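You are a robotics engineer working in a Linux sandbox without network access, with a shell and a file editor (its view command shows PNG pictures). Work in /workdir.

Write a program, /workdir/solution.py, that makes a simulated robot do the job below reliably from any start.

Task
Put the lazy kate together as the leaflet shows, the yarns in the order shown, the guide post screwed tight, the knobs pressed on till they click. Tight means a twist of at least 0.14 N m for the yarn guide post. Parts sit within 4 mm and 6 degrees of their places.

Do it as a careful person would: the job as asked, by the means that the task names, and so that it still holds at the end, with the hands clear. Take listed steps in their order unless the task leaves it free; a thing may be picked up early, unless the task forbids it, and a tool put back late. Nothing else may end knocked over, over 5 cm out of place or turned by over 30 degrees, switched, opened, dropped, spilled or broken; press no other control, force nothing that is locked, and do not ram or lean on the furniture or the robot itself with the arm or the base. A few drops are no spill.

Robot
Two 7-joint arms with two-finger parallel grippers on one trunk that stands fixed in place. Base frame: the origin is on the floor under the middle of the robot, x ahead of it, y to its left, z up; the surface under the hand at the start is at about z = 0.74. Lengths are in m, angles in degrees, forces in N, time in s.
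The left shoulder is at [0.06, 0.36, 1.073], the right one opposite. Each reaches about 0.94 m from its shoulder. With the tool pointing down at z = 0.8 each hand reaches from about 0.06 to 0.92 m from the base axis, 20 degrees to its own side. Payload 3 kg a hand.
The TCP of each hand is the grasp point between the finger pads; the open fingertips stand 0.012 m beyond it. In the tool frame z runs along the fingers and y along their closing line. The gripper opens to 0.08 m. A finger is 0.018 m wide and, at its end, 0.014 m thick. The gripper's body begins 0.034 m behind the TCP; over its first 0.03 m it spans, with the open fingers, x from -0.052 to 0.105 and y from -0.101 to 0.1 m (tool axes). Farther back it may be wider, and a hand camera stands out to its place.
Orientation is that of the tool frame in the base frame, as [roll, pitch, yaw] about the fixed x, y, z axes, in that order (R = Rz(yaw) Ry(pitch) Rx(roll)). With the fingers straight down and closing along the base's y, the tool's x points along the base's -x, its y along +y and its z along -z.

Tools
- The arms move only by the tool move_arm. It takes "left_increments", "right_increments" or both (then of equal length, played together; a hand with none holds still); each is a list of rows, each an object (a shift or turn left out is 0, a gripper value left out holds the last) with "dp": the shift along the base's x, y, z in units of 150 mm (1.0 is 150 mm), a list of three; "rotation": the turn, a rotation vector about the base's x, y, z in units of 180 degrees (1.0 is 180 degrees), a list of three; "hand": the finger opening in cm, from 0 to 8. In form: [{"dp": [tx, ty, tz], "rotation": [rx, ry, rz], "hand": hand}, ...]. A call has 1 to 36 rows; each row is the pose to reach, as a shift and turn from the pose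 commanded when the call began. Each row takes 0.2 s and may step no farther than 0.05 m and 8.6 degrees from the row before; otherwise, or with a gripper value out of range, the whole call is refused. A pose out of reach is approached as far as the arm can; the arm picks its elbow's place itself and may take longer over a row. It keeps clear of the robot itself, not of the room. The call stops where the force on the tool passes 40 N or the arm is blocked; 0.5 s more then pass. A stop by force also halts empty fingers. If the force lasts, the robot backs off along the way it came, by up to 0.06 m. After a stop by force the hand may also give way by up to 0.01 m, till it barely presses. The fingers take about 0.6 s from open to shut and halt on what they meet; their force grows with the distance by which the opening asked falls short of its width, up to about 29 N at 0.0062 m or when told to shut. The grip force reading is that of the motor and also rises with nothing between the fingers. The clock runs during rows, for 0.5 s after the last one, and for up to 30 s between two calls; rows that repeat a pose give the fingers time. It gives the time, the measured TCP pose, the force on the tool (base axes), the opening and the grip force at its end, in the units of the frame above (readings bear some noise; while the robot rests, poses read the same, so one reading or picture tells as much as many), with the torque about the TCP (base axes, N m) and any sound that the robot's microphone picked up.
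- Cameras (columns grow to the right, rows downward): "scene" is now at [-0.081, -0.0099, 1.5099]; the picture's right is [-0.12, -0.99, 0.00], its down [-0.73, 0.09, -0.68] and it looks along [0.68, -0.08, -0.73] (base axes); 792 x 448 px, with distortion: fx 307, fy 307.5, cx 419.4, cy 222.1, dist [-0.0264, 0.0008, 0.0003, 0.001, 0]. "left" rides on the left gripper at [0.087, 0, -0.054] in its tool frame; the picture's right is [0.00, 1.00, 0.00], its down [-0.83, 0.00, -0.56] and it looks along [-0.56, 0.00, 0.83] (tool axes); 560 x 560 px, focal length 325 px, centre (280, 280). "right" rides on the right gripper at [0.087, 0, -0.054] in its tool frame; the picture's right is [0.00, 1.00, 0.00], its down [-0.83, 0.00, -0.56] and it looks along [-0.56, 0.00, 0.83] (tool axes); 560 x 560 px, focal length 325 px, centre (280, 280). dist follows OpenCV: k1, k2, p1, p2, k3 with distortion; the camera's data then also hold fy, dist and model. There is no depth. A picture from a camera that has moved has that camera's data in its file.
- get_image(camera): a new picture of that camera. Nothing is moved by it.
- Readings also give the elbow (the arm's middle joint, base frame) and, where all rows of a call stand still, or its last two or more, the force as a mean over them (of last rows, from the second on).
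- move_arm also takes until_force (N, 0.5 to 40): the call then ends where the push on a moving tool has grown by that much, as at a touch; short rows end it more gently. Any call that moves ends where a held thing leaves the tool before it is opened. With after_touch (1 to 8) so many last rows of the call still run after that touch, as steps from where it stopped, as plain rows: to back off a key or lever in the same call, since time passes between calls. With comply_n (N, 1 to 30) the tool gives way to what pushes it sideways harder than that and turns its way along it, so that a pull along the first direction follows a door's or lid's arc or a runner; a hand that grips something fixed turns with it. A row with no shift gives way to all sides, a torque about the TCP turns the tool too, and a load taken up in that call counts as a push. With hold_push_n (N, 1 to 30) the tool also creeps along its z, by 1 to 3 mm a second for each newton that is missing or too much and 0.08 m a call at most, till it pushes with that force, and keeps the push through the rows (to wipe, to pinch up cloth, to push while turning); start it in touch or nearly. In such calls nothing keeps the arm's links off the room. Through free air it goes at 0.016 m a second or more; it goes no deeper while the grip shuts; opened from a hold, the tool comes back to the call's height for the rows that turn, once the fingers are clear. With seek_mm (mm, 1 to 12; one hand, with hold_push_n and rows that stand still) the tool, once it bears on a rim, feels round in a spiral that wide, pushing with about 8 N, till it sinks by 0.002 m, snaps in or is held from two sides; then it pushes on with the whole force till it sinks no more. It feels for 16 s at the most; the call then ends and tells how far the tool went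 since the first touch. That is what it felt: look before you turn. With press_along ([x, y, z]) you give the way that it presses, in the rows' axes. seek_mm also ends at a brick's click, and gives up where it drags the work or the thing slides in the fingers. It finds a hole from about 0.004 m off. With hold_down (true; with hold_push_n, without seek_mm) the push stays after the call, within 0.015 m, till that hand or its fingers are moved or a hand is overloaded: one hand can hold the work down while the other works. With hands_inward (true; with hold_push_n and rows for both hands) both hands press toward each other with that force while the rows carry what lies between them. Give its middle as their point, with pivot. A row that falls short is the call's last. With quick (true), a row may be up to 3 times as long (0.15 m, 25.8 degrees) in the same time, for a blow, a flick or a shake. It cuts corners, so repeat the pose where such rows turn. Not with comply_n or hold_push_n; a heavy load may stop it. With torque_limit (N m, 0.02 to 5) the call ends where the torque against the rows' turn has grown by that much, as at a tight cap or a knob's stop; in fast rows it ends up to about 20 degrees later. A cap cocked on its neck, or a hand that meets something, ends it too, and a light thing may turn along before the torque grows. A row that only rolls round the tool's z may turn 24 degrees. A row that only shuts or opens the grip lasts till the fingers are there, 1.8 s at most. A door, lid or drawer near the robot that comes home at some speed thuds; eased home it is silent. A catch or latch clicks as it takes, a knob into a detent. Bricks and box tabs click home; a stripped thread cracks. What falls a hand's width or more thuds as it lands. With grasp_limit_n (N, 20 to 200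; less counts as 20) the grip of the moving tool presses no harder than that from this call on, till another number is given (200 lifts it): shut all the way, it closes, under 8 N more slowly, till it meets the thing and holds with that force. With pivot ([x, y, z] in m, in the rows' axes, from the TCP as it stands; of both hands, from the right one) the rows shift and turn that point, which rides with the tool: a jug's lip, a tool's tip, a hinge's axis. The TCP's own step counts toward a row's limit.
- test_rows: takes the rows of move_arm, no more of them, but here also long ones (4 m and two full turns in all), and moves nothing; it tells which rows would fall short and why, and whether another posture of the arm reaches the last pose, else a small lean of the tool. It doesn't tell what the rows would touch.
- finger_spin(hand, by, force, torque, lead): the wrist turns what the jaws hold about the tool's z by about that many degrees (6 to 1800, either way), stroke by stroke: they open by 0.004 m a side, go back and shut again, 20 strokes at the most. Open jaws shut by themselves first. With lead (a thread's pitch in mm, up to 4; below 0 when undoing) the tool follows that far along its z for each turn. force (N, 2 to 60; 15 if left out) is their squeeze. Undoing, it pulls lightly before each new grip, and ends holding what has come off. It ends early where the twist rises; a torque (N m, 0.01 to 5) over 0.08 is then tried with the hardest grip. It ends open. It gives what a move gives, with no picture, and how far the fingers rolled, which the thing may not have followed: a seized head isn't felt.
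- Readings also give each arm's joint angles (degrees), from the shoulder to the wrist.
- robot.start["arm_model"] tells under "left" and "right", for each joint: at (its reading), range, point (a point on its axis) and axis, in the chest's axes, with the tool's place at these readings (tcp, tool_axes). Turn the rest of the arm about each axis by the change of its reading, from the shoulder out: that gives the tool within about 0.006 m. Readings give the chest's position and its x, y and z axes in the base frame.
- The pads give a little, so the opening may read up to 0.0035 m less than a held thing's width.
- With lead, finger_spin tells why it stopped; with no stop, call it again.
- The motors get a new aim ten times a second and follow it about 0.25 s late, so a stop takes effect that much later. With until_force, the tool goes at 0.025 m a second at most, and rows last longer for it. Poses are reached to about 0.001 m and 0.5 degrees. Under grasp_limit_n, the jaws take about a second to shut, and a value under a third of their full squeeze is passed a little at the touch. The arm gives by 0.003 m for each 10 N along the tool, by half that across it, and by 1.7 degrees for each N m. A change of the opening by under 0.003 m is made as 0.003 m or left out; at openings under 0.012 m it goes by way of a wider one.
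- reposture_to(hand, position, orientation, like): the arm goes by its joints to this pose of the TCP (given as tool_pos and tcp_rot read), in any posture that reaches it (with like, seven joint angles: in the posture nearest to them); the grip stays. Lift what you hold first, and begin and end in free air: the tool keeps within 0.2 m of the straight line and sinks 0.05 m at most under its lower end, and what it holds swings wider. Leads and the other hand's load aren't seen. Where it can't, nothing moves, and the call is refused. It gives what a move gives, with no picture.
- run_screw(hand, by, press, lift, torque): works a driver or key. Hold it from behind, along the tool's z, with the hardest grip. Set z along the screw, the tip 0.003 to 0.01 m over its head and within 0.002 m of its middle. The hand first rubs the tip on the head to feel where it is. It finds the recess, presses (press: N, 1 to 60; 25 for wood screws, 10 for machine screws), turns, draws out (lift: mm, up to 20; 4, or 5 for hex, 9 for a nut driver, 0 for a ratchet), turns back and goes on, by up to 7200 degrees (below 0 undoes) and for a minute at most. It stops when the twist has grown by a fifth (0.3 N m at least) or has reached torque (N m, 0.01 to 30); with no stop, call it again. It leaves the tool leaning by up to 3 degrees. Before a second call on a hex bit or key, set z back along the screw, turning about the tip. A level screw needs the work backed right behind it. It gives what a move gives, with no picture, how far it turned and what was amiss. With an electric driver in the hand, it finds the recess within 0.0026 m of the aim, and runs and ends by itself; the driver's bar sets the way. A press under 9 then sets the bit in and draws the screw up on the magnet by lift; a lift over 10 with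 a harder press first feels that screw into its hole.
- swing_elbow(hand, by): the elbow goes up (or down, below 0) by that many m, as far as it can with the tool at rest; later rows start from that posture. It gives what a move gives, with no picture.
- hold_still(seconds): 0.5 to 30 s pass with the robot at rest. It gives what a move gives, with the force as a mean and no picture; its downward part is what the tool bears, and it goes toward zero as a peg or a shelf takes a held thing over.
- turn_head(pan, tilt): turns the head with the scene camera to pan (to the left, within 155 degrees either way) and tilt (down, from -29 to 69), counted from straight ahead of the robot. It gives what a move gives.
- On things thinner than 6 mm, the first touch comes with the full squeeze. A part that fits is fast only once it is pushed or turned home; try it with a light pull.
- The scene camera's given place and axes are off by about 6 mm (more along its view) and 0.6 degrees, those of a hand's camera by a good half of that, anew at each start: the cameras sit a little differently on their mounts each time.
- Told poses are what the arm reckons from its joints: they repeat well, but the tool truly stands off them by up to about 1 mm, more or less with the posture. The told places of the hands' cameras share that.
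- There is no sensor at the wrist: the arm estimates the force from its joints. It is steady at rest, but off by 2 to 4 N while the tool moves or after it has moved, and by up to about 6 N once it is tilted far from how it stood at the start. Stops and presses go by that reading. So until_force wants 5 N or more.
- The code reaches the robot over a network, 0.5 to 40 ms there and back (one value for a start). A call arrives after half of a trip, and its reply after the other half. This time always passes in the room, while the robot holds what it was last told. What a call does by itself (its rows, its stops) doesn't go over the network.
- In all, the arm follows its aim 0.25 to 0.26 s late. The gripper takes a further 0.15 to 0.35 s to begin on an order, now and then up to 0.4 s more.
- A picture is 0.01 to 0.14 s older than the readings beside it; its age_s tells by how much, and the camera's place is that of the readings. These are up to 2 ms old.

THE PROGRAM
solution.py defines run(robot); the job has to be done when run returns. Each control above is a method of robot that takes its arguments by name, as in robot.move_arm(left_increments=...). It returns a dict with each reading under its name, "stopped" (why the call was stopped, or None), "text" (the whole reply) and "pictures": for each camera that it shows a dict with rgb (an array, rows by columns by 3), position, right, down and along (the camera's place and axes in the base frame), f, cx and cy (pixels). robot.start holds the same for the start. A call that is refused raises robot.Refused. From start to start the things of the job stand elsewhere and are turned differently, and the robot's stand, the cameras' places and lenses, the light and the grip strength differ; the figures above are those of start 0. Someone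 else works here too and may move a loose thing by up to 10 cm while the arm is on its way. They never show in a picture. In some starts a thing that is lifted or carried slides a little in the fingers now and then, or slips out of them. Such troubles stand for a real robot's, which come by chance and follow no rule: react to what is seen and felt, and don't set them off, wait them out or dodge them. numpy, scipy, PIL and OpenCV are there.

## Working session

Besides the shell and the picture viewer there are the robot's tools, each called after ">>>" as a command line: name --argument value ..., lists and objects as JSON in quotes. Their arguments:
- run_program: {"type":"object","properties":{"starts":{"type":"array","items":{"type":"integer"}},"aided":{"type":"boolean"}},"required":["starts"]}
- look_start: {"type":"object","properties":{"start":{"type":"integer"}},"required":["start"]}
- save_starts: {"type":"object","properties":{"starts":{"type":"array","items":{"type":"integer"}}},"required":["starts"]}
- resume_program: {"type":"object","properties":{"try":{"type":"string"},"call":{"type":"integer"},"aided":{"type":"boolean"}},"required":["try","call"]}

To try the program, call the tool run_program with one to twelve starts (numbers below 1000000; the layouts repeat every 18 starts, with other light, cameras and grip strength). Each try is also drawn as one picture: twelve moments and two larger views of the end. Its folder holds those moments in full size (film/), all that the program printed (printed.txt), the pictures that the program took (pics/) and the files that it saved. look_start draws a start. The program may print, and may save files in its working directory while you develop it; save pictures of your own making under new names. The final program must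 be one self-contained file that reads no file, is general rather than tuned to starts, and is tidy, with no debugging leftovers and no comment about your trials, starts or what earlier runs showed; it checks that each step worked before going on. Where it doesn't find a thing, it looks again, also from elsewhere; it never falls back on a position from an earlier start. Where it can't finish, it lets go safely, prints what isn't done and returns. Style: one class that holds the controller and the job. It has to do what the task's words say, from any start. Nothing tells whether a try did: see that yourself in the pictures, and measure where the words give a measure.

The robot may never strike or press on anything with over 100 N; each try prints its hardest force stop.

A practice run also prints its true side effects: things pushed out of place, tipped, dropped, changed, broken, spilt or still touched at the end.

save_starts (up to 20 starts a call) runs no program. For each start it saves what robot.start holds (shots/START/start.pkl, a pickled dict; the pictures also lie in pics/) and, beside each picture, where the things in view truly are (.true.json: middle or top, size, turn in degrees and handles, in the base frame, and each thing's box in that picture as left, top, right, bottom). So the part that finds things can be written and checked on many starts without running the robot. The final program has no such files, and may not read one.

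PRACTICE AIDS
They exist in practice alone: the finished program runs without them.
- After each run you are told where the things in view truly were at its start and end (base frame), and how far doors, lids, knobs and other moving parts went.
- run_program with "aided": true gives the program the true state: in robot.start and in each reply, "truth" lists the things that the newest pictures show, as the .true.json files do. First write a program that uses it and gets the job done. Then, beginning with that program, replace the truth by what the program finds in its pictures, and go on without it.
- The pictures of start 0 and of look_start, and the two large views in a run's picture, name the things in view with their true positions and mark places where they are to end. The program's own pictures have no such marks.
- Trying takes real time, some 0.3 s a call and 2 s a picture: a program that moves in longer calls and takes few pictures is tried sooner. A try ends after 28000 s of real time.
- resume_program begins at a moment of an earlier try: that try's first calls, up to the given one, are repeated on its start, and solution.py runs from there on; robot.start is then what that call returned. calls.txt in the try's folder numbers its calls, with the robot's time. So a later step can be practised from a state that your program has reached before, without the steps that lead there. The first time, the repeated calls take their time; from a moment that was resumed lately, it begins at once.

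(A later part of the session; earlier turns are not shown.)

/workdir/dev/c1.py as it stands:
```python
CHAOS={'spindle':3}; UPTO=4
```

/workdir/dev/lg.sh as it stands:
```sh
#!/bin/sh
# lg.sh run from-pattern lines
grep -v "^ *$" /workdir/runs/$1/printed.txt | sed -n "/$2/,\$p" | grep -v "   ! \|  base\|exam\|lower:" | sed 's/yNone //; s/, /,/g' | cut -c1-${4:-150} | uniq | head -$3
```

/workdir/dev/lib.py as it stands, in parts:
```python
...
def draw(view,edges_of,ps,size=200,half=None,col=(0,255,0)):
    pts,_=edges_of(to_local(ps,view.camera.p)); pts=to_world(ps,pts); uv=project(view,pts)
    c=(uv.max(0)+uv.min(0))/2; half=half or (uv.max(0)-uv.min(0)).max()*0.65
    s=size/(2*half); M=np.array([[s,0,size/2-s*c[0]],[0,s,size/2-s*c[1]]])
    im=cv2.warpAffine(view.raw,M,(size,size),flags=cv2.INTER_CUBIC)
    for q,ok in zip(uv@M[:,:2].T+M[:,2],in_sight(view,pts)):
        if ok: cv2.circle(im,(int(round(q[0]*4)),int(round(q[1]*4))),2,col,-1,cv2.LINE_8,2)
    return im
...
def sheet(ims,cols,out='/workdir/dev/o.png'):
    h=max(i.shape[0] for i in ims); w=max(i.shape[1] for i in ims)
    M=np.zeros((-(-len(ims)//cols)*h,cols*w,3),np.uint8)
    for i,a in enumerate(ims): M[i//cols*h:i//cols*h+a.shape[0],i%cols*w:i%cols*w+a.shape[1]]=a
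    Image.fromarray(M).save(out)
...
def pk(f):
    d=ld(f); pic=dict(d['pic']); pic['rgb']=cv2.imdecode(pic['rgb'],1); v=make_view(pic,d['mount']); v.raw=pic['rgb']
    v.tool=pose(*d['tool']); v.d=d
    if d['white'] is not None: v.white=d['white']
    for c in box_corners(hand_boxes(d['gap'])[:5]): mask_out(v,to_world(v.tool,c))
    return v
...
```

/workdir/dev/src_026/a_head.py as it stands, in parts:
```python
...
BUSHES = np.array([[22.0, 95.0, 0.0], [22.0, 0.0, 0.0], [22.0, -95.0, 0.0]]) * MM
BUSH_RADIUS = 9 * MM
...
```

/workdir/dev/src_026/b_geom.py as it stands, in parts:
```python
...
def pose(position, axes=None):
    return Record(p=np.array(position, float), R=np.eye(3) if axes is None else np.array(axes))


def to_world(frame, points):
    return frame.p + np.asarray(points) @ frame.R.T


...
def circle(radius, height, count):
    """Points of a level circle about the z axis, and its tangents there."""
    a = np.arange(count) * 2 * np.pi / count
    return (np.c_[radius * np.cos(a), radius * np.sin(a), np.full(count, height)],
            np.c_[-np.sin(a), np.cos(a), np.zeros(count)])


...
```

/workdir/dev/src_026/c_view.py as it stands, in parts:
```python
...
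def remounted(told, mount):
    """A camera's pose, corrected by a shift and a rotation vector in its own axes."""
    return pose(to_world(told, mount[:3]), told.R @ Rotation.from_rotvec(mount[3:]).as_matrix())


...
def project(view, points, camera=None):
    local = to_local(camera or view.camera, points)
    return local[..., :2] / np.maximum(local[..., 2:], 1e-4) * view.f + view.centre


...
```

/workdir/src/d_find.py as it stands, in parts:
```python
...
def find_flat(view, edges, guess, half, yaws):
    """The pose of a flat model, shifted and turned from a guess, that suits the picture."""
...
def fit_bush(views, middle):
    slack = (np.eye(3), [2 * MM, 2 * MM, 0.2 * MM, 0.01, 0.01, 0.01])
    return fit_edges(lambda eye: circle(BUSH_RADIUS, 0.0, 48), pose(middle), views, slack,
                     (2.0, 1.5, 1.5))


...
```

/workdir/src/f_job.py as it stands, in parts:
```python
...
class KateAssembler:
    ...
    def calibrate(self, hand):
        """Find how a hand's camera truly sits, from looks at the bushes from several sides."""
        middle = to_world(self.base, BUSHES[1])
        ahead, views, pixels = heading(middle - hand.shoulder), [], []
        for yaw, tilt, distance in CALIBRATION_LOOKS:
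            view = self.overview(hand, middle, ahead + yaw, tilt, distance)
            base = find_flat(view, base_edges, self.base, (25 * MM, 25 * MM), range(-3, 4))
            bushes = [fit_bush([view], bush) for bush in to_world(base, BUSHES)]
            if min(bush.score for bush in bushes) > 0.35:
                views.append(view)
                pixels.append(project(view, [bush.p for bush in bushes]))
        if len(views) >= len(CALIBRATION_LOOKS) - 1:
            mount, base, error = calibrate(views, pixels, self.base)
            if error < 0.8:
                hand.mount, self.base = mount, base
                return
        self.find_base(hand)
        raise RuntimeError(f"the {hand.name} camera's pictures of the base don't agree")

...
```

```bash
cd /workdir; grep -n "cal \|base " runs/030_start204/printed.txt | sed -n 7,12p | cut -c1-150; cat > dev/t22.py <<'EOF'
exec(open('/workdir/dev/lib.py').read())
run=sys.argv[1]; ims=[]; vs=[]; px=[]
for n in range(int(sys.argv[2]),int(sys.argv[2])+6):
    v=pk(f'/workdir/runs/{run}/v{n:03d}.pk'); b0=pose(*v.d['base'])
    b=find_flat(v,base_edges,b0,(.025,.025),range(-3,4)); bs=[fit_bush([v],x) for x in to_world(b,BUSHES)]
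    print(n,np.round((b.p-b0.p)*1000,1),round(b.score,2),[round(x.score,2) for x in bs],[np.round((x.p-y)*1000,1) for x,y in zip(bs,to_world(b,BUSHES))])
    vs.append(v); px.append(project(v,[x.p for x in bs]))
    ims+=[draw(v,lambda e:circle(BUSH_RADIUS,0.,48),x,200,30) for x in bs]
m,b,e=calibrate(vs,px,b0); print(np.round(m*1000,1),b.p,e)
for v,p in zip(vs,px): print(np.round(project(v,to_world(b,BUSHES),remounted(v.told,m))-p,1).tolist())
sheet(ims,6)
EOF
python3 dev/t22.py 030_start204 11; grep -h "cal " runs/02[1-9]*/printed.txt runs/030*/printed.txt runs/020*/printed.txt runs/017*/printed.txt| awk '{print $3, $NF}' | sort -k2 | tail -12 | tr '\n' ';'
```

```text
15:[80|24] base [0.5797, -0.013, 0.7708] -0.3 s0.56
16:Setback: the left camera's pictures of the base don't agree
17:[98|30] cal 6 [-6.4, 3.8, -7.2, 8.1, 7.0, -14.1] [0.5755, -0.0207, 0.7781] rms 0.80
36:[167|41]   base [-1.6, 0.6, -0.5] 0.01 s0.76 n381
40:[184|43]   base [-0.4, -0.5, 0.4] 0.18 s0.75 n525
47:[314|45]   base [0.1, -0.2, -0.3] 0.19 s0.73 n534
11 [ 6.9 -1.1 -4.9] 0.64 [np.float64(0.74), np.float64(0.68), np.float64(0.53)] [array([-0.,  0.,  0.]), array([-0.3,  0.4,  0. ]), array([-0.2,  0.4, -0. ])]
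12 [ 5.2 -4.2 -6.5] 0.67 [np.float64(0.78), np.float64(0.71), np.float64(0.56)] [array([-0.1,  0.3,  0. ]), array([-0.2,  0.2,  0. ]), array([-0.3, -0.2,  0. ])]
13 [ 7.1 -1.3 -6.7] 0.69 [np.float64(0.8), np.float64(0.73), np.float64(0.68)] [array([-0.2,  0.3,  0. ]), array([-0.2,  0.6,  0. ]), array([-0.1,  0.1,  0. ])]
14 [ 5.1  3.8 -7. ] 0.67 [np.float64(0.74), np.float64(0.72), np.float64(0.73)] [array([-0.4, -0. ,  0. ]), array([-0.4, -0. ,  0. ]), array([-0.4,  0. ,  0. ])]
15 [-1.2  4.5 -7.4] 0.63 [np.float64(0.67), np.float64(0.68), np.float64(0.82)] [array([-0.2, -0.2,  0. ]), array([-0.3, -0.7,  0. ]), array([-0.3, -0.3,  0. ])]
16 [ 0.6  4.9 -5.5] 0.59 [np.float64(0.6), np.float64(0.79), np.float64(0.84)] [array([-0.1, -0.3,  0. ]), array([-0. , -0.7,  0. ]), array([-0. ,  0.2,  0. ])]
[-3.8  2.7 -7.1  4.3 -3.5 -1.9] [ 0.57569508 -0.02034561  0.77833176] 0.8888256412659464
[[3.5, -0.1], [2.8, 0.2], [2.4, 0.1]]
[[0.7, -0.3], [0.6, -0.2], [0.5, -0.1]]
[[-0.6, 0.4], [-0.7, 0.4], [-1.0, 0.1]]
[[-0.4, 0.1], [-0.6, -0.1], [-0.7, -0.3]]
[[-0.4, -0.3], [-0.3, -0.1], [-0.9, -0.5]]
[[0.3, -0.1], [0.7, 0.4], [0.1, 0.6]]
6 0.23;6 0.23;6 0.25;6 0.27;6 0.31;6 0.32;6 0.34;6 0.35;6 0.48;6 0.80;6 0.86;6 0.88;
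```

View /workdir/dev/o.png

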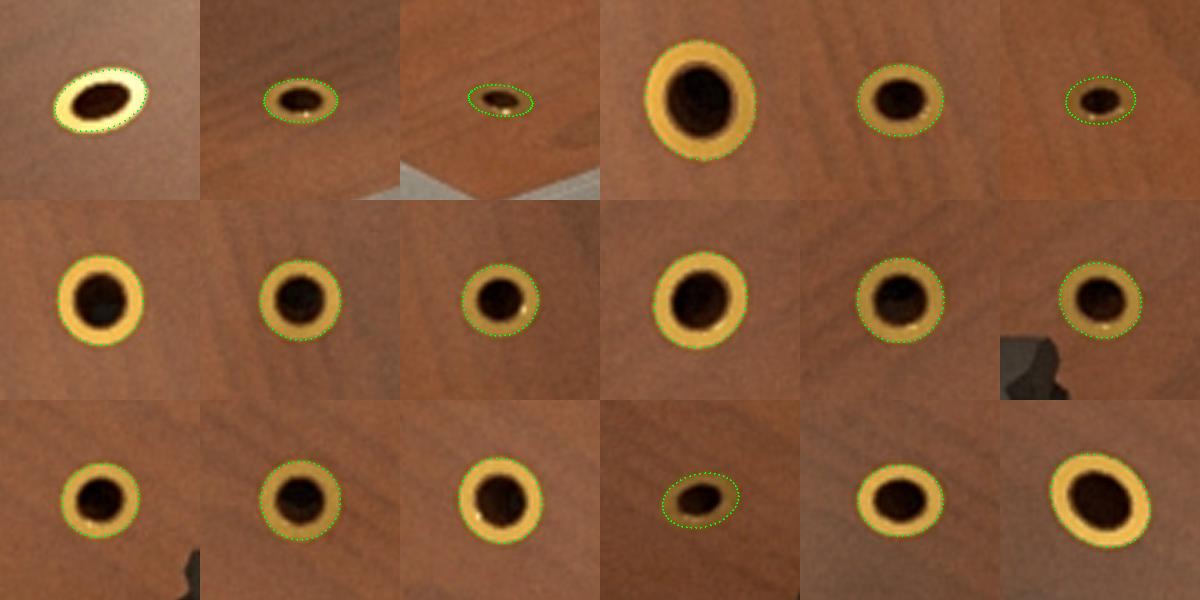

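```bash
cd /workdir; python3 dev/t22.py 030_start204 18 | tail -7;  python3 dev/t22.py 030_start204 25 | tail -7; grep "elbow\|unreach\|refit\|held\|tip" runs/030_start204/printed.txt | cut -c1-170 | head -30; grep -h "cal " runs/0[123]*/printed.txt | awk '$NF>0.3' | cut -c1-120; grep -l "rms 0.[4-9]" runs/*/printed.txt; sed -n 38,75p runs/030_start204/calls.txt | tr '\n' ';'
```

```text
[-6.2  3.5 -7.2  7.4  6.  -9.5] [ 0.57557563 -0.02047931  0.77814264] 0.8582300189664941
[[3.2, -0.0], [2.5, 0.2], [2.1, -0.3]]
[[0.9, -0.7], [0.6, -0.4], [0.2, -0.1]]
[[-0.5, 0.4], [-0.6, 0.4], [-0.5, 0.2]]
[[-1.1, 0.0], [-0.7, -0.1], [-1.1, 0.2]]
[[-0.4, -0.6], [-0.1, -0.3], [-0.9, -0.6]]
[[0.1, 0.2], [0.6, 0.7], [0.4, 0.8]]
[ -6.3   3.8  -7.3   7.9   6.8 -12.2] [ 0.5755189  -0.02062447  0.77817481] 0.8135717023265854
[[2.9, -0.1], [2.6, 0.1], [2.2, -0.1]]
[[0.6, -0.5], [0.3, -0.2], [0.1, -0.0]]
[[-0.4, 0.3], [-0.4, 0.2], [-0.5, -0.2]]
[[-1.1, 0.3], [-0.6, 0.1], [-1.1, 0.4]]
[[-0.3, -0.7], [-0.1, -0.2], [-1.1, -0.5]]
[[0.4, 0.3], [0.7, 0.2], [0.3, 0.3]]
[112|32]   refit 2 guide post [0.4533, -0.3004, 0.7612] ax[-0.45, -0.89, -0.0] s0.64/0.85 yNone err[-1.1, -0.4, 0.2] T91 lead 0.45
[127|34]   held s0.79 [-11.2, 0.6, 10.6] d [-0.1, 0.6, 1.2] slant 62.1 (was 62.0) roll 0.2 err[-0.9, -0.3, -0.4] T91 TRUE[-3.1, -0.1, 5.9] T91
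[137|35]   held s0.75 [-12.2, 0.9, 11.1] d [-1.0, 0.3, 0.5] slant 62.1 (was 62.1) roll 0.3 err[-1.0, -0.5, 0.2] T1 TRUE[-3.7, -0.2, 6.3] T1
[150|37]   refit 2 guide post [0.5261, -0.053, 0.8056] ax[-0.0, 0.0, 1.0] s0.65/0.79 yNone err[-1.0, 0.0, 0.6] T0 lead 0.47
[159|39]   held s0.62 [0.0, -0.4, 16.7] d [-0.1, -0.4, 0.2] slant 0.1 (was 0.0) roll 0.3 err[-1.0, 0.6, 0.3] T0 TRUE[-0.7, -1.2, 7.0] T0
[167|41]   held s0.62 [-0.1, 0.7, 17.1] d [-0.2, 1.1, 0.4] slant 0.1 (was 0.1) roll 0.0 err[-1.0, -0.4, 0.4] T0 TRUE[-0.3, -0.4, 7.5] T0
[328|47]   refit 2 spindle [0.6826, 0.1937, 0.8121] ax[-0.01, -0.0, 1.0] s0.42/1.00 yNone err[-2.4, -1.3, -1.9] T0 lead 1.24
[358|51]   refit 2 spindle [0.6823, 0.1939, 0.8121] ax[-0.01, -0.0, 1.0] s0.42/1.00 yNone err[-2.7, -1.1, -1.9] T0 lead 1.24
[377|54]   held s0.52 [0.3, -0.1, 55.6] d [0.0, -0.1, 19.0] slant 0.0 (was -0.0) roll -0.6 err[-1.2, -1.0, -1.0] T0 TRUE[1.9, 0.0, 54.6] T0
[401|58]   refit 2 spindle [0.6825, 0.2486, 0.8149] ax[-0.0, -0.0, 1.0] s0.40/1.00 yNone err[-2.5, -1.4, 0.9] T0 lead 1.22
[431|62]   refit 2 spindle [0.6831, 0.2485, 0.815] ax[-0.0, -0.0, 1.0] s0.39/1.00 yNone err[-1.9, -1.5, 1.0] T0 lead 1.21
[450|65]   held s0.47 [2.4, -0.5, 38.8] d [2.3, -0.5, 2.0] slant -0.3 (was -0.0) roll -0.7 err[-1.5, -1.6, -1.2] T0 TRUE[4.5, -0.2, 37.6] T0
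[474|69]   refit 2 spindle [0.6831, 0.303, 0.8123] ax[-0.01, -0.01, 1.0] s0.48/1.00 yNone err[-1.9, -2.0, -1.7] T0 lead 1.30
[484|70]    ! ['stopped in row 9 (left hand): the held thing left the tool; the commanded pose is now the measured one'] [0.6834, 0.3036, 0.891] F [-0.7, 1.2, -0.1] gap 0
[498|73]   refit 2 spindle [0.6831, 0.3032, 0.8127] ax[-0.0, -0.0, 1.0] s0.45/1.00 yNone err[-1.9, -1.8, -1.3] T0 lead 1.27
[526|77]   refit 2 spindle [0.6828, 0.303, 0.8124] ax[-0.01, -0.01, 1.0] s0.47/1.00 yNone err[-2.2, -2.0, -1.6] T0 lead 1.29
[545|80]   held s0.47 [-0.6, -1.3, 37.1] d [-0.4, -1.3, 0.3] slant 0.5 (was -0.0) roll -0.2 err[-1.7, -2.1, -2.2] T1 TRUE[1.8, -0.0, 34.9] T1
[558|80]    ! ['stopped in row 3 (left hand): it sank and bears again, or is held from two sides; the commanded pose is now th'] [0.5983, 0.0719, 0.8541] F [-0.3, 1.1, -1
[74|17] cal 6 [2.1, -3.7, 1.6, -7.1, -4.2, -5.6] [0.6238, -0.1699, 0.7781] rms 0.32
[63|17] cal 6 [0.7, 4.2, -2.5, -5.2, 2.0, -3.8] [0.574, 0.0288, 0.7779] rms 0.48
[23|7] cal 6 [1.1, 1.8, 2.3, 1.5, 1.9, 8.2] [0.5751, -0.0195, 0.7765] rms 0.37
[66|17] cal 6 [0.6, 4.3, -2.0, -4.0, 2.4, -5.6] [0.574, 0.0285, 0.7774] rms 0.52
[24|7] cal 6 [1.4, 2.2, 1.8, 2.0, 0.9, 7.5] [0.5751, -0.0194, 0.7769] rms 0.39
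[63|17] cal 6 [1.2, 4.7, -2.4, -2.5, 0.6, -6.5] [0.574, 0.0286, 0.7777] rms 0.53
[23|7] cal 6 [-3.1, -1.8, -3.2, 4.1, -4.4, -2.4] [0.5742, -0.0201, 0.778] rms 0.34
[64|17] cal 6 [2.1, 0.9, 4.0, -0.7, -0.8, 4.7] [0.5741, -0.1205, 0.7771] rms 0.32
[22|7] cal 6 [1.6, 0.4, 1.5, -9.4, 10.6, -6.3] [0.5743, -0.1199, 0.7776] rms 0.31
[22|7] cal 6 [4.1, 4.8, -2.5, 1.0, -9.3, 3.1] [0.6258, -0.0202, 0.7782] rms 0.35
[63|17] cal 6 [2.8, -0.2, 2.5, -0.7, -0.1, -4.7] [0.6257, -0.1689, 0.7783] rms 0.48
[57|16] cal 6 [-3.9, 2.8, -7.2, 4.8, -3.2, -0.5] [0.5757, -0.0203, 0.7784] rms 0.88
[78|23] cal 6 [-6.1, 3.4, -7.2, 7.1, 5.4, -9.3] [0.5756, -0.0205, 0.7781] rms 0.86
[98|30] cal 6 [-6.4, 3.8, -7.2, 8.1, 7.0, -14.1] [0.5755, -0.0207, 0.7781] rms 0.80
runs/014_start4/printed.txt
runs/015_start4/printed.txt
runs/016_start4/printed.txt
runs/030_start201/printed.txt
runs/030_start204/printed.txt
38 44.2 s test_rows;39 47.3 s move_arm;40 47.3 s get_image;41 47.5 s test_rows;42 49.0 s move_arm;43 49.0 s get_image;44 49.3 s test_rows;45 52.0 s move_arm;46 52.0 s get_image;47 52.2 s test_rows;48 55.0 s move_arm;49 55.0 s get_image;50 55.2 s test_rows;51 56.8 s move_arm;52 56.8 s get_image;53 57.0 s test_rows;54 59.0 s move_arm;55 59.0 s get_image;56 62.7 s test_rows;57 64.8 s move_arm;58 64.8 s get_image;59 65.0 s test_rows;60 68.2 s move_arm;61 68.2 s get_image;62 68.4 s test_rows;63 69.9 s move_arm;64 69.9 s get_image;65 70.1 s test_rows;66 72.8 s move_arm;67 72.8 s get_image;68 73.0 s test_rows;69 75.8 s move_arm;70 75.8 s get_image;71 76.0 s test_rows;72 77.5 s move_arm;73 77.5 s get_image;74 77.8 s test_rows;75 79.7 s move_arm;
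```

```bash
cd /workdir; sed -i 's/if error < 0.8:/if error < 2.0:/' src/f_job.py; echo "CHAOS={'knob':3}; UPTO=13" > dev/c1.py; dev/build.sh dev/c1.py
```

```text
2265 solution.py
```

>>> run_program --starts '[204,208,209,210,211,212,213,214,215,216]' --aided true

```text
start 204: the program ran to its end; ended at 1213 s after 706 calls; force stops 0; side effects: none; picture: runs/031_start204/film.png
truly, at the start (base frame, m): steel spindle middle [0.685, 0.195, 0.814], turned -90.0 degrees; cork brake pad middle [0.621, 0.391, 0.75], turned 78.0 degrees; red yarn bobbin middle [0.653, -0.418, 0.788], turned 2.0 degrees; steel spindle middle [0.685, 0.25, 0.814], turned -90.0 degrees; cork brake pad middle [0.443, 0.026, 0.752], turned 84.0 degrees; white yarn bobbin middle [0.575, -0.31, 0.788], turned 63.0 degrees; steel spindle middle [0.685, 0.305, 0.814], turned -90.0 degrees; cork brake pad middle [0.576, 0.181, 0.752], turned -93.0 degrees; blue yarn bobbin middle [0.747, -0.292, 0.788], turned -31.0 degrees; end knob middle [0.397, 0.136, 0.751], turned 60.0 degrees; end knob middle [0.564, 0.364, 0.759], turned -38.0 degrees; end knob middle [0.723, 0.339, 0.759], turned 168.0 degrees; yarn guide post middle [0.45, -0.309, 0.761], turned -27.0 degrees; kate base middle [0.575, -0.02, 0.77], turned -90.0 degrees; grey work board middle [0.595, -0.02, 0.757], turned -90.0 degrees
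truly, at the end (base frame, m): red yarn bobbin middle [0.597, 0.074, 0.827], turned 18.0 degrees; cork brake pad middle [0.596, -0.116, 0.782], turned 115.0 degrees; white yarn bobbin middle [0.596, -0.021, 0.827], turned 78.0 degrees; blue yarn bobbin middle [0.596, -0.116, 0.827], turned -18.0 degrees; end knob middle [0.596, -0.115, 0.883], turned -125.0 degrees; end knob middle [0.596, 0.075, 0.883], turned -23.0 degrees; end knob middle [0.596, -0.02, 0.883], turned 162.0 degrees; yarn guide post middle [0.526, -0.02, 0.816], turned 89.0 degrees
                                                                                                                                                                                                                                                                                                                                                                                                                                                                                                                                                                                                                                                                                                                                                                                                                                                                                                                                                                                                                                                                                                                                                                                                                                                                                                                                                                                                                                                                                                                                                                                                                                                                                                                                                                                                                                                                                                               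                                                                                                                                                                                                                                                                                                                                                                                                                                                                                                                                
767:the knob isn't where it was seen; 803:the knob has slipped out of the fingers; 1213:The lazy kate is assembled.
clock 1213.3 pics 144 real 1689

start 208: the program ran to its end; ended at 1102 s after 701 calls; force stops 0; side effects: none; picture: runs/031_start208/film.png
truly, at the start (base frame, m): steel spindle middle [0.685, 0.095, 0.814], turned -90.0 degrees; cork brake pad middle [0.444, -0.127, 0.752], turned 79.0 degrees; red yarn bobbin middle [0.727, -0.438, 0.788], turned 165.0 degrees; steel spindle middle [0.685, 0.15, 0.814], turned -90.0 degrees; cork brake pad middle [0.636, 0.192, 0.752], turned 148.0 degrees; white yarn bobbin middle [0.539, -0.325, 0.788], turned -153.0 degrees; steel spindle middle [0.685, 0.205, 0.814], turned -90.0 degrees; cork brake pad middle [0.656, 0.277, 0.752], turned 157.0 degrees; blue yarn bobbin middle [0.577, -0.487, 0.788], turned -7.0 degrees; end knob middle [0.495, 0.077, 0.759], turned -115.0 degrees; end knob middle [0.492, 0.192, 0.759], turned -16.0 degrees; end knob middle [0.547, 0.25, 0.759], turned 59.0 degrees; yarn guide post middle [0.455, -0.452, 0.761], turned -49.0 degrees; kate base middle [0.575, -0.12, 0.77], turned -90.0 degrees; grey work board middle [0.595, -0.12, 0.757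], turned -90.0 degrees; lazy kate leaflet middle [0.871, -0.157, 0.873], turned -88.0 degrees
truly, at the end (base frame, m): steel spindle middle [0.597, -0.215, 0.819], turned -121.0 degrees; cork brake pad middle [0.597, -0.215, 0.782], turned 78.0 degrees; red yarn bobbin middle [0.598, -0.026, 0.827], turned 164.0 degrees; cork brake pad middle [0.598, -0.12, 0.782], turned 133.0 degrees; white yarn bobbin middle [0.598, -0.121, 0.827], turned -168.0 degrees; blue yarn bobbin middle [0.597, -0.215, 0.827], turned -3.0 degrees; end knob middle [0.598, -0.121, 0.883], turned -116.0 degrees; end knob middle [0.597, -0.215, 0.883], turned -46.0 degrees; end knob middle [0.597, -0.026, 0.883], turned 60.0 degrees; yarn guide post middle [0.527, -0.12, 0.816], turned 92.0 degrees
                                                                                                                                                                                                                                                                                                                                                                                                                                                                                                                                                                                                                                                                                                                                                                                                                                                                                                                                                                                                                                                                                                                                                                                                                                                                                                                                                                                                                                                                                                                                                                                                                                                                      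                                                                                                                                                                                                                                                                                                                                                                                                                                                                                                                                                                                                                                                                                                                                                                       
742:the bobbin isn't where it was seen; 828:the knob has slipped out of the fingers; 1102:The lazy kate is assembled.
clock 1102.1 pics 139 real 1418

start 209: the program ran to its end; ended at 1087 s after 683 calls; force stops 0; side effects: none; picture: runs/031_start209/film.png
truly, at the start (base frame, m): steel spindle middle [0.685, 0.095, 0.814], turned -90.0 degrees; cork brake pad middle [0.462, 0.103, 0.752], turned 93.0 degrees; red yarn bobbin middle [0.423, -0.274, 0.785], turned -168.0 degrees; steel spindle middle [0.685, 0.15, 0.814], turned -90.0 degrees; cork brake pad middle [0.613, 0.256, 0.752], turned -127.0 degrees; white yarn bobbin middle [0.455, -0.099, 0.788], turned -174.0 degrees; steel spindle middle [0.685, 0.205, 0.814], turned -90.0 degrees; cork brake pad middle [0.731, 0.276, 0.752], turned 110.0 degrees; blue yarn bobbin middle [0.463, -0.385, 0.788], turned 49.0 degrees; end knob middle [0.747, 0.144, 0.759], turned -35.0 degrees; end knob middle [0.549, 0.165, 0.759], turned 123.0 degrees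; end knob middle [0.449, 0.011, 0.759], turned -80.0 degrees; yarn guide post middle [0.463, -0.464, 0.761], turned 29.0 degrees; kate base middle [0.575, -0.12, 0.77], turned -90.0 degrees; grey work board middle [0.595, -0.12, 0.757], turned -90.0 degrees
truly, at the end (base frame, m): cork brake pad middle [0.597, -0.216, 0.782], turned 93.0 degrees; red yarn bobbin middle [0.597, -0.025, 0.827], turned -123.0 degrees; steel spindle middle [0.597, -0.12, 0.819], turned -90.0 degrees; cork brake pad middle [0.597, -0.119, 0.782], turned -127.0 degrees; white yarn bobbin middle [0.597, -0.119, 0.827], turned -174.0 degrees; blue yarn bobbin middle [0.598, -0.215, 0.827], turned 49.0 degrees; end knob middle [0.597, -0.025, 0.883], turned -19.0 degrees; end knob middle [0.597, -0.12, 0.883], turned 92.0 degrees; end knob middle [0.597, -0.215, 0.883], turned -97.0 degrees; yarn guide post middle [0.527, -0.12, 0.816], turned -84.0 degrees
                                                                                                                                                                                                                                                                                                                                                                                                                                                                                                                                                                                                                                                                                                                                                                                                                                                                                                                                                                                                                                                                                                                                                                                                                                                                                                                                                                                                                                                                                                  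                                                                                                                                                                                                                                                                                                                                                                                                                                                                                                                                                                                                                                                                                                                                                                                                                                                                                                                                                                                   
828:the knob has slipped out of the fingers; 1087:The lazy kate is assembled.
clock 1086.6 pics 136 real 1361

start 210: the program ran to its end; ended at 1182 s after 662 calls; force stops 0; side effects: none; picture: runs/031_start210/film.png
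truly, at the start (base frame, m): steel spindle middle [0.785, 0.095, 0.814], turned -90.0 degrees; cork brake pad middle [0.599, 0.246, 0.752], turned -93.0 degrees; red yarn bobbin middle [0.554, -0.314, 0.788], turned 119.0 degrees; steel spindle middle [0.785, 0.15, 0.814], turned -90.0 degrees; cork brake pad middle [0.857, 0.243, 0.751], turned -146.0 degrees; white yarn bobbin middle [0.767, -0.497, 0.788], turned 103.0 degrees; steel spindle middle [0.785, 0.205, 0.814], turned -90.0 degrees; cork brake pad middle [0.746, 0.275, 0.752], turned -41.0 degrees; blue yarn bobbin middle [0.687, -0.461, 0.788], turned -66.0 degrees; end knob middle [0.712, 0.137, 0.759], turned 22.0 degrees; end knob middle [0.576, 0.118, 0.759], turned 54.0 degrees; end knob middle [0.84, 0.141, 0.759], turned -112.0 degrees; yarn guide post middle [0.599, -0.444, 0.761], turned -126.0 degrees; kate base middle [0.675, -0.12, 0.77], turned -90.0 degrees; grey work board middle [0.695, -0.12, 0.757], turned -90.0 degrees
truly, at the end (base frame, m): steel spindle middle [0.696, -0.215, 0.819], turned -88.0 degrees; cork brake pad middle [0.697, -0.215, 0.782], turned -97.0 degrees; red yarn bobbin middle [0.554, -0.314, 0.788], turned 119.0 degrees; steel spindle middle [0.696, -0.12, 0.819], turned -73.0 degrees; cork brake pad middle [0.696, -0.025, 0.782], turned -96.0 degrees; white yarn bobbin middle [0.859, -0.306, 0.773], turned -11.0 degrees; steel spindle middle [0.696, -0.025, 0.819], turned -105.0 degrees; cork brake pad middle [0.696, -0.12, 0.782], turned 4.0 degrees; blue yarn bobbin middle [0.697, -0.215, 0.827], turned -67.0 degrees; end knob middle [0.712, 0.137, 0.759], turned 22.0 degrees; end knob middle [0.576, 0.118, 0.759], turned 54.0 degrees; end knob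 middle [0.84, 0.141, 0.759], turned -112.0 degrees; yarn guide post middle [0.627, -0.12, 0.816], turned -91.0 degrees
                                                                                                                                                                                                                                                                                                                                                                                                                                                                                                                                                                                                                                                                                                                                                                                                                                                                                                                                                                                                                                                                                                                                                                                                                                                                                                                                                                                                                                                                                                                                                                                                                                                                                                                                                                                                                                                                                                                                                                                                                                                                                                                                                                                                                   
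106:the guide post has slipped out of the fingers; 464:the spindle has slipped out of the fingers; 772:the bobbin isn't where it was seen; 798:the bobbin has slipped out of the fingers; 813:the middle bobbin can't be got at; 1168:Giving up: too many setbacks; 1182:Not done: middle bobbin, left bobbin, right knob, middle knob, left kn
clock 1181.5 pics 153 real 1384

start 211: the program ran to its end; ended at 1149 s after 704 calls; force stops 0; side effects: none; picture: runs/031_start211/film.png
truly, at the start (base frame, m): steel spindle middle [0.685, 0.145, 0.814], turned -90.0 degrees; cork brake pad middle [0.742, 0.229, 0.752], turned 156.0 degrees; red yarn bobbin middle [0.658, -0.403, 0.788], turned 61.0 degrees; steel spindle middle [0.685, 0.2, 0.814], turned -90.0 degrees; cork brake pad middle [0.533, 0.261, 0.752], turned 88.0 degrees; white yarn bobbin middle [0.531, -0.334, 0.788], turned 64.0 degrees; steel spindle middle [0.685, 0.255, 0.814], turned -90.0 degrees; cork brake pad middle [0.614, 0.238, 0.752], turned 149.0 degrees; blue yarn bobbin middle [0.748, -0.409, 0.788], turned 145.0 degrees; end knob middle [0.46, 0.009, 0.759], turned -13.0 degrees; end knob middle [0.427, 0.059, 0.755], turned 22.0 degrees; end knob middle [0.683, 0.311, 0.759], turned -97.0 degrees; yarn guide post middle [0.51, -0.397, 0.761], turned -105.0 degrees; kate base middle [0.575, -0.07, 0.77], turned -90.0 degrees; grey work board middle [0.595, -0.07, 0.757], turned -90.0 degrees
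truly, at the end (base frame, m): steel spindle middle [0.596, -0.166, 0.819], turned -90.0 degrees; cork brake pad middle [0.596, -0.166, 0.782], turned 142.0 degrees; red yarn bobbin middle [0.597, 0.024, 0.827], turned 90.0 degrees; white yarn bobbin middle [0.597, -0.071, 0.827], turned 95.0 degrees; blue yarn bobbin middle [0.596, -0.166, 0.827], turned 158.0 degrees; end knob middle [0.597, -0.071, 0.883], turned -29.0 degrees; end knob middle [0.596, -0.166, 0.883], turned -37.0 degrees; end knob middle [0.597, 0.025, 0.883], turned -100.0 degrees; yarn guide post middle [0.526, -0.07, 0.816], turned 93.0 degrees
                                                                                                                                                                                                                                                                                                                                                                                                                                                                                                                                                                                                                                                                                                                                                                                                                                                                                                                                                                                                                                                                                                                                                                                                                                                                                                                                                                                                                                                                                                                                                                                                                                                                                                                                                                                                                                           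                                                                                                                                                                                                                                                                                                                                                                                                                                                                                                                                                                                                                                          
880:the knob has slipped out of the fingers; 1149:The lazy kate is assembled.
clock 1149.4 pics 140 real 1484

start 212: the program ran to its end; ended at 1045 s after 640 calls; force stops 0; side effects: none; picture: runs/031_start212/film.png
truly, at the start (base frame, m): steel spindle middle [0.685, 0.245, 0.814], turned -90.0 degrees; cork brake pad middle [0.528, 0.434, 0.751], turned -139.0 degrees; red yarn bobbin middle [0.672, -0.356, 0.788], turned -113.0 degrees; steel spindle middle [0.685, 0.3, 0.814], turned -90.0 degrees; cork brake pad middle [0.436, 0.208, 0.751], turned 154.0 degrees; white yarn bobbin middle [0.45, -0.168, 0.788], turned 157.0 degrees; steel spindle middle [0.685, 0.355, 0.814], turned -90.0 degrees; cork brake pad middle [0.734, 0.255, 0.752], turned -117.0 degrees; blue yarn bobbin middle [0.767, -0.239, 0.785], turned 99.0 degrees; end knob middle [0.473, -0.052, 0.759], turned -122.0 degrees; end knob middle [0.692, 0.419, 0.759], turned -38.0 degrees; end knob middle [0.747, 0.326, 0.759], turned 63.0 degrees; yarn guide post middle [0.514, -0.278, 0.761], turned 36.0 degrees; kate base middle [0.575, 0.03,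 0.77], turned -90.0 degrees; grey work board middle [0.595, 0.03, 0.757], turned -90.0 degrees
truly, at the end (base frame, m): red yarn bobbin middle [0.596, 0.124, 0.827], turned -97.0 degrees; white yarn bobbin middle [0.597, 0.029, 0.827], turned -173.0 degrees; blue yarn bobbin middle [0.596, -0.066, 0.827], turned 114.0 degrees; end knob middle [0.597, -0.066, 0.883], turned -169.0 degrees; end knob middle [0.596, 0.125, 0.883], turned -39.0 degrees; end knob middle [0.597, 0.03, 0.883], turned 62.0 degrees; yarn guide post middle [0.527, 0.029, 0.816], turned 89.0 degrees
                                                                                                                                                                                                                                                                                                                                                                                                                                                                                                                                                                                                                                                                                                                                                                                                                                                                                                                                                                                                                                                                                                                                                                                                                                                                                                                                                                                                                                                                                                                                                                                                                                                                                                                                                                                                                                                                                   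                                                                                                                                                                                                                                                                                                                                                                                                                                                                                                                                                                                                  
804:the knob has slipped out of the fingers; 1045:The lazy kate is assembled.
clock 1044.8 pics 132 real 1336

start 213: the program ran to its end; ended at 1158 s after 727 calls; force stops 0; side effects: none; picture: runs/031_start213/film.png
truly, at the start (base frame, m): steel spindle middle [0.785, 0.195, 0.814], turned -90.0 degrees; cork brake pad middle [0.555, 0.058, 0.752], turned 89.0 degrees; red yarn bobbin middle [0.555, -0.268, 0.788], turned 99.0 degrees; steel spindle middle [0.785, 0.25, 0.814], turned -90.0 degrees; cork brake pad middle [0.69, 0.307, 0.752], turned -153.0 degrees; white yarn bobbin middle [0.553, -0.151, 0.788], turned 104.0 degrees; steel spindle middle [0.785, 0.305, 0.814], turned -90.0 degrees; cork brake pad middle [0.569, 0.206, 0.752], turned -177.0 degrees; blue yarn bobbin middle [0.776, -0.346, 0.788], turned 160.0 degrees; end knob middle [0.696, 0.392, 0.755], turned 131.0 degrees; end knob middle [0.643, 0.225, 0.759], turned 109.0 degrees; end knob middle [0.77, 0.36, 0.759], turned 157.0 degrees; yarn guide post middle [0.645, -0.385, 0.761], turned -159.0 degrees; kate base middle [0.675, -0.02, 0.77], turned -90.0 degrees; grey work board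 middle [0.695, -0.02, 0.757], turned -90.0 degrees
truly, at the end (base frame, m): cork brake pad middle [0.697, -0.116, 0.782], turned 104.0 degrees; red yarn bobbin middle [0.697, 0.074, 0.827], turned 117.0 degrees; white yarn bobbin middle [0.697, -0.02, 0.827], turned 102.0 degrees; blue yarn bobbin middle [0.697, -0.116, 0.827], turned 175.0 degrees; end knob middle [0.697, -0.116, 0.883], turned 62.0 degrees; end knob middle [0.697, -0.02, 0.883], turned 109.0 degrees; end knob middle [0.696, 0.074, 0.883], turned 149.0 degrees; yarn guide post middle [0.627, -0.021, 0.816], turned -94.0 degrees
                                                                                                                                                                                                                                                                                                                                                                                                                                                                                                                                                                                                                                                                                                                                                                                                                                                                                                                                                                                                                                                                                                                                                                                                                                                                                                                                                                                                                                                                                                                                                                                                                                                                                                                                                                                                                                                          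                                                                                                                                                                                                                                                                                                                                                                                                                                                                                                                                                                          
571:the cork pad has slipped out of the fingers; 883:the knob has slipped out of the fingers; 1158:The lazy kate is assembled.
clock 1157.6 pics 145 real 1481

start 214: the program ran to its end; ended at 1504 s after 778 calls; force stops 0; side effects: none; picture: runs/031_start214/film.png
truly, at the start (base frame, m): steel spindle middle [0.685, 0.195, 0.814], turned -90.0 degrees; cork brake pad middle [0.527, 0.302, 0.752], turned -100.0 degrees; red yarn bobbin middle [0.763, -0.322, 0.786], turned 104.0 degrees; steel spindle middle [0.685, 0.25, 0.814], turned -90.0 degrees; cork brake pad middle [0.433, 0.183, 0.75], turned -126.0 degrees; white yarn bobbin middle [0.668, -0.419, 0.788], turned 163.0 degrees; steel spindle middle [0.685, 0.305, 0.814], turned -90.0 degrees; cork brake pad middle [0.745, 0.37, 0.752], turned -163.0 degrees; blue yarn bobbin middle [0.482, -0.252, 0.788], turned -75.0 degrees; end knob middle [0.603, 0.246, 0.759], turned -174.0 degrees; end knob middle [0.442, -0.005, 0.759], turned -42.0 degrees; end knob middle [0.495, 0.369, 0.759], turned -20.0 degrees; yarn guide post middle [0.49, -0.351, 0.761], turned -105.0 degrees; kate base middle [0.575, -0.02, 0.77], turned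 -90.0 degrees; grey work board middle [0.595, -0.02, 0.757], turned -90.0 degrees; lazy kate leaflet middle [0.889, 0.033, 0.873], turned -89.0 degrees
truly, at the end (base frame, m): red yarn bobbin middle [0.597, 0.074, 0.827], turned 153.0 degrees; cork brake pad middle [0.597, -0.115, 0.782], turned -153.0 degrees; white yarn bobbin middle [0.598, -0.021, 0.827], turned -122.0 degrees; blue yarn bobbin middle [0.597, -0.116, 0.827], turned -105.0 degrees; end knob middle [0.597, -0.115, 0.883], turned -180.0 degrees; end knob middle [0.597, 0.075, 0.883], turned -106.0 degrees; end knob middle [0.598, -0.021, 0.883], turned -15.0 degrees; yarn guide post middle [0.527, -0.02, 0.816], turned 87.0 degrees
                                                                                                                                                                                                                                                                                                                                                                                                                                                                                                                                                                                                                                                                                                                                                                                                                                                                                                                                                                                                                                                                                                                                                                                                                                                                                                                                                                                                                                                                                                                                                                                                                                                                                                                                               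                                                                                                                                                                                                                                                                                                                                                                                                                                                                                                          
146:the fingers didn't get round the guide post; 871:the knob has slipped out of the fingers; 949:the fingers didn't get round the knob; 1046:the knob has slipped out of the fingers; 1274:the fingers didn't get round the knob; 1342:the knob had to be pushed clear; 1504:The lazy kate is assembled.
clock 1504.0 pics 157 real 2072

start 215: the program ran to its end; ended at 1091 s after 666 calls; force stops 0; side effects: none; picture: runs/031_start215/film.png
truly, at the start (base frame, m): steel spindle middle [0.685, 0.095, 0.814], turned -90.0 degrees; cork brake pad middle [0.458, -0.131, 0.752], turned -74.0 degrees; red yarn bobbin middle [0.641, -0.463, 0.788], turned -141.0 degrees; steel spindle middle [0.685, 0.15, 0.814], turned -90.0 degrees; cork brake pad middle [0.729, 0.214, 0.752], turned 3.0 degrees; white yarn bobbin middle [0.559, -0.448, 0.788], turned 87.0 degrees; steel spindle middle [0.685, 0.205, 0.814], turned -90.0 degrees; cork brake pad middle [0.467, 0.076, 0.752], turned -109.0 degrees; blue yarn bobbin middle [0.568, -0.335, 0.788], turned 27.0 degrees; end knob middle [0.589, 0.094, 0.759], turned -2.0 degrees; end knob middle [0.734, 0.269, 0.759], turned -82.0 degrees; end knob middle [0.627, 0.266, 0.759], turned 112.0 degrees; yarn guide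 post middle [0.511, -0.517, 0.761], turned -20.0 degrees; kate base middle [0.575, -0.12, 0.77], turned -90.0 degrees; grey work board middle [0.595, -0.12, 0.757], turned -90.0 degrees; lazy kate leaflet middle [0.884, -0.155, 0.873], turned -91.0 degrees
truly, at the end (base frame, m): steel spindle middle [0.597, -0.216, 0.819], turned -121.0 degrees; cork brake pad middle [0.598, -0.216, 0.782], turned -41.0 degrees; red yarn bobbin middle [0.596, -0.026, 0.827], turned -141.0 degrees; white yarn bobbin middle [0.597, -0.121, 0.827], turned 86.0 degrees; cork brake pad middle [0.597, -0.121, 0.782], turned -113.0 degrees; blue yarn bobbin middle [0.597, -0.216, 0.827], turned 28.0 degrees; end knob middle [0.597, -0.12, 0.883], turned -15.0 degrees; end knob middle [0.597, -0.026, 0.883], turned -82.0 degrees; end knob middle [0.597, -0.216, 0.883], turned 101.0 degrees; yarn guide post middle [0.527, -0.121, 0.816], turned 88.0 degrees
                                                                                                                                                                                                                                                                                                                                                                                                                                                                                                                                                                                                                                                                                                                                                                                                                                                                                                                                                                                                                                                                                                                                                                                                                                                                                                                                                                                                                                                                                                 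                                                                                                                                                                                                                                                                                                                                                                                                                                                                                                                                                                                                                                                                                                                                                                                                                                                                                                      
821:the knob has slipped out of the fingers; 851:the knob isn't where it was; 946:the knob has slipped out of the fingers; 1091:The lazy kate is assembled.
clock 1091.2 pics 135 real 1406

start 216: the program ran to its end; ended at 1080 s after 651 calls; force stops 0; side effects: none; picture: runs/031_start216/film.png
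truly, at the start (base frame, m): steel spindle middle [0.785, 0.195, 0.814], turned -90.0 degrees; cork brake pad middle [0.547, 0.089, 0.752], turned -137.0 degrees; red yarn bobbin middle [0.571, -0.241, 0.788], turned 52.0 degrees; steel spindle middle [0.785, 0.25, 0.814], turned -90.0 degrees; cork brake pad middle [0.86, 0.357, 0.75], turned -106.0 degrees; white yarn bobbin middle [0.846, -0.372, 0.788], turned 47.0 degrees; steel spindle middle [0.785, 0.305, 0.814], turned -90.0 degrees; cork brake pad middle [0.853, 0.258, 0.752], turned 64.0 degrees; blue yarn bobbin middle [0.849, -0.28, 0.788], turned 111.0 degrees; end knob middle [0.685, 0.196, 0.759], turned 93.0 degrees; end knob middle [0.553, 0.147, 0.759], turned -41.0 degrees; end knob middle [0.753, 0.37, 0.759], turned -6.0 degrees; yarn guide post middle [0.641, -0.378, 0.761], turned 161.0 degrees; kate base middle [0.675, -0.02, 0.77], turned -90.0 degrees; grey work board middle [0.695, -0.02, 0.757], turned -90.0 degrees
truly, at the end (base frame, m): steel spindle middle [0.697, -0.115, 0.819], turned -148.0 degrees; cork brake pad middle [0.696, -0.114, 0.782], turned -137.0 degrees; red yarn bobbin middle [0.697, 0.075, 0.827], turned 67.0 degrees; white yarn bobbin middle [0.697, -0.02, 0.827], turned 78.0 degrees; blue yarn bobbin middle [0.697, -0.115, 0.827], turned 111.0 degrees; end knob middle [0.697, -0.02, 0.883], turned 98.0 degrees; end knob middle [0.697, -0.115, 0.883], turned -101.0 degrees; end knob middle [0.697, 0.075, 0.883], turned -8.0 degrees; yarn guide post middle [0.627, -0.02, 0.816], turned 81.0 degrees
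                                                                                                                                                                                                                                                                                                                                                                                                                                                                                                                                                                                                                                                                                                                                                                                                                                                                                                                                                                                                                                                                                                                                                                                                                                                                                                                                                                                                                                                                                                                                                                                                                                                                                                                                                                                                                                                                                                                                                                                                                                                                                                                                                                                                                                                                                                                                                                                                                                                                                     
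827:the knob has slipped out of the fingers; 1080:The lazy kate is assembled.
clock 1080.2 pics 132 real 1365
```

```bash
cd /workdir; dev/lg.sh 031_start210 "right bobbin is in" 30 170; grep "leaflet" runs/031_start210/printed.txt | head -2; echo; grep -v "^ *$" runs/031_start214/printed.txt | grep -B7 "didn't get round" | sed 's/yNone //; s/, /,/g' | cut -c1-190; cat dev/show.py
```

```text
The right bobbin is in its place.
[768|93]   TRUTH moved white yarn bobbin [0.766,-0.405,0.788] T 0 yaw 97.0
[772|95]   refit 2 bobbin [0.7716,-0.4971,0.7882] ax[-0.0,-0.0,1.0] s0.09/0.26 err[5.6,-92.1,0.2] T0 lead 1.09
Setback: the bobbin isn't where it was seen
[774|96]   spot bobbin [0.7661,-0.4046,0.7877] ax[-0.01,-0.01,1.0] s0.63/0.91 err[0.1,0.4,-0.3] T0
[781|98]   refit 2 bobbin [0.7663,-0.4049,0.7874] ax[-0.0,-0.0,1.0] s0.57/0.90 err[0.3,0.1,-0.6] T0 lead 1.57
[781|98]   yarn 1
[791|99] PICKED bobbin right gap 0.0548
[795|99] LOST bobbin [0.713,-0.275,0.996] gap 0.0043
Setback: the bobbin has slipped out of the fingers
[802|99]   TRUTH moved white yarn bobbin [0.859,-0.306,0.773] T 93 yaw -11.0
[802|100]   spot bobbin [0.8611,-0.3052,0.7713] ax[0.2,0.98,-0.07] s0.50/0.94 err[2.1,0.8,-1.7] T93
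[813|102]   refit 2 bobbin [0.8596,-0.3057,0.7724] ax[-0.18,-0.98,0.05] s0.45/0.93 err[0.6,0.3,-0.6] T93 lead 1.37
[813|102]   yarn 1
Setback: the middle bobbin can't be got at
[833|105]   refit 2 bobbin [0.8595,-0.3058,0.7727] ax[-0.18,-0.98,0.05] s0.45/0.95 err[0.5,0.2,-0.3] T93 lead 1.37
[833|105]   yarn 1
Setback: the middle bobbin can't be got at
[854|108]   refit 2 bobbin [0.8595,-0.3057,0.7725] ax[-0.18,-0.98,0.05] s0.45/0.94 err[0.5,0.3,-0.5] T93 lead 1.37
[854|108]   yarn 1
Setback: the middle bobbin can't be got at
[874|111]   refit 2 bobbin [0.8596,-0.3058,0.7725] ax[-0.18,-0.98,0.05] s0.44/0.95 err[0.6,0.2,-0.5] T93 lead 1.36
[874|111]   yarn 1
Setback: the middle bobbin can't be got at
[895|114]   refit 2 bobbin [0.8596,-0.3057,0.7725] ax[-0.18,-0.98,0.05] s0.45/0.95 err[0.6,0.3,-0.5] T93 lead 1.37
[895|114]   yarn 1
Setback: the middle bobbin can't be got at
[916|117]   refit 2 bobbin [0.8596,-0.3058,0.7726] ax[-0.18,-0.98,0.05] s0.42/0.95 err[0.6,0.2,-0.4] T93 lead 1.34
[916|117]   yarn 1
Setback: the middle bobbin can't be got at
[31|9] leaflet [0.961, -0.21, 0.875] [[0.68, -0.01], [0.06, 0.1], [-0.09, -0.26]]

[122|25] SET DOWN bobbin [0.6297,-0.2358,0.7882] ax[0.0,0.0,1.0] s0.00/0.00 y2 err[-0.3,-0.8,-27.8] T0
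[125|25]   lower: left [0.6,-0.4,-0.1] F [-0.5,-1.3,1.9] att [61.0,4.0,0.0] right el3
[125|25]   TRUTH moved blue yarn bobbin [0.63,-0.235,0.788] T 0 yaw -105.0
[131|26]   lower: left [-0.2,-0.4,0.6] F [0.4,0.0,1.7] att [-44.0,4.0,-0.0] right el7
[131|27]   refit 2 guide post [0.4989,-0.3538,0.761] ax[-0.97,0.25,0.0] s0.63/0.81 err[-0.8,-0.3,-0.0] T91 lead 0.42
[142|27]   lower: left [0.3,-0.3,-0.7] F [-1.3,-1.4,2.3] att [-15.0,-28.0,-0.0] right el26
[144|28]   lower: left [0.8,0.1,14.5] F [0.1,-2.4,1.4] att [-15.0,-28.0,-0.0] right el17
Setback: the fingers didn't get round the guide post
--
Setback: the knob has slipped out of the fingers
[872|112]   TRUTH moved end knob [0.474,-0.058,0.76] T 90 yaw 30.0
[872|113]   spot knob [0.4748,-0.0597,0.7593] ax[-0.04,0.07,1.0] s0.74/0.65 err[0.8,-1.7,-0.7] T90
[882|114]   lower: left [0.1,-0.2,-0.1] F [0.1,-1.1,0.9] att [171.0,16.0,-0.0] right el17
[882|115]   refit 2 knob [0.4736,-0.0592,0.7604] ax[-0.49,0.87,-0.0] s0.56/0.69 err[-0.4,-1.2,0.4] T90 lead 0.15
[942|115]   lower: left [0.1,-0.2,0.5] F [0.5,0.1,1.2] att [165.0,16.0,-0.0] right el19
[945|116]   lower: left [-0.5,0.2,0.0] F [0.5,-0.1,2.1] att [165.0,16.0,0.0] right el21
Setback: the fingers didn't get round the knob
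--
Setback: the knob has slipped out of the fingers
[1198|138]   TRUTH moved end knob [0.476,-0.054,0.76] T 111 yaw 46.0
[1198|139]   spot knob [0.4754,-0.0547,0.7599] ax[-0.53,0.85,-0.03] s0.68/0.76 err[-0.6,-0.7,-0.1] T111
[1207|140]   lower: left [-0.3,-0.4,0.5] F [1.0,-1.8,2.5] att [-165.0,16.0,-0.0] left el13
[1207|141]   refit 2 knob [0.4753,-0.0546,0.7604] ax[-0.35,0.94,-0.0] s0.49/0.49 err[-0.7,-0.6,0.4] T111 lead 0.12
[1268|141]   lower: left [-0.7,0.1,0.0] F [1.2,-0.5,3.0] att [-195.0,16.0,0.0] left el15
[1270|142]   lower: left [0.5,-0.1,-0.3] F [1.4,-1.0,1.6] att [-195.0,16.0,-0.0] left el15
Setback: the fingers didn't get round the knob
--
[1486|155]   lower: left [0.3,0.7,2.7] F [-0.5,-0.8,4.5] att [30.0,-10.0,0.0] right el12
[1490|155]    ! ['heard: snap'] [0.5962,0.0743,0.8861] F [-0.5,-1.8,12.1] gap 0.0238
[1490|155]   pressed True [0.5959,0.0741,0.8861] [0.0,-1.1,7.0]
[1499|157]   base [-0.0,-0.2,0.6] 0.19 s0.75 n186
[1499|157]   exam ('knob [0.5966,0.074,0.8826] ax[0.0,-0.01,1.0] s0.73/0.67 err[-0.4,-1.0,-0.4] T0',[-0.1,0.4,-0.8])
The left knob is in its place.
The lazy kate is assembled.
146:the fingers didn't get round the guide post; 871:the knob has slipped out of the fingers; 949:the fingers didn't get round the knob; 1046:the knob has slipped out of the fingers; 1274:th
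exec(open('/workdir/dev/lib.py').read())
# show.py size run:pic[:x,y,z,half] ...
S=int(sys.argv[1]); ims=[]
for a in sys.argv[2:]:
    p=a.split(':'); v=pk(glob.glob(f'/workdir/runs/*{p[0]}')[-1]+f'/v{int(p[1]):03d}.pk'); im=v.raw
    if len(p)>2:
        q=list(map(float,p[2].split(','))); c=project(v,np.array(q[:3])); s=S/(2*q[3]); im=cv2.warpAffine(im,np.array([[s,0,S/2-s*c[0]],[0,s,S/2-s*c[1]]]),(S,S),flags=cv2.INTER_CUBIC)
    else: im=cv2.resize(im,(S,S),interpolation=cv2.INTER_AREA)
    ims.append(txt(im.copy(),':'.join(p[:2])))
sheet(ims,max(1,1280//S))
```

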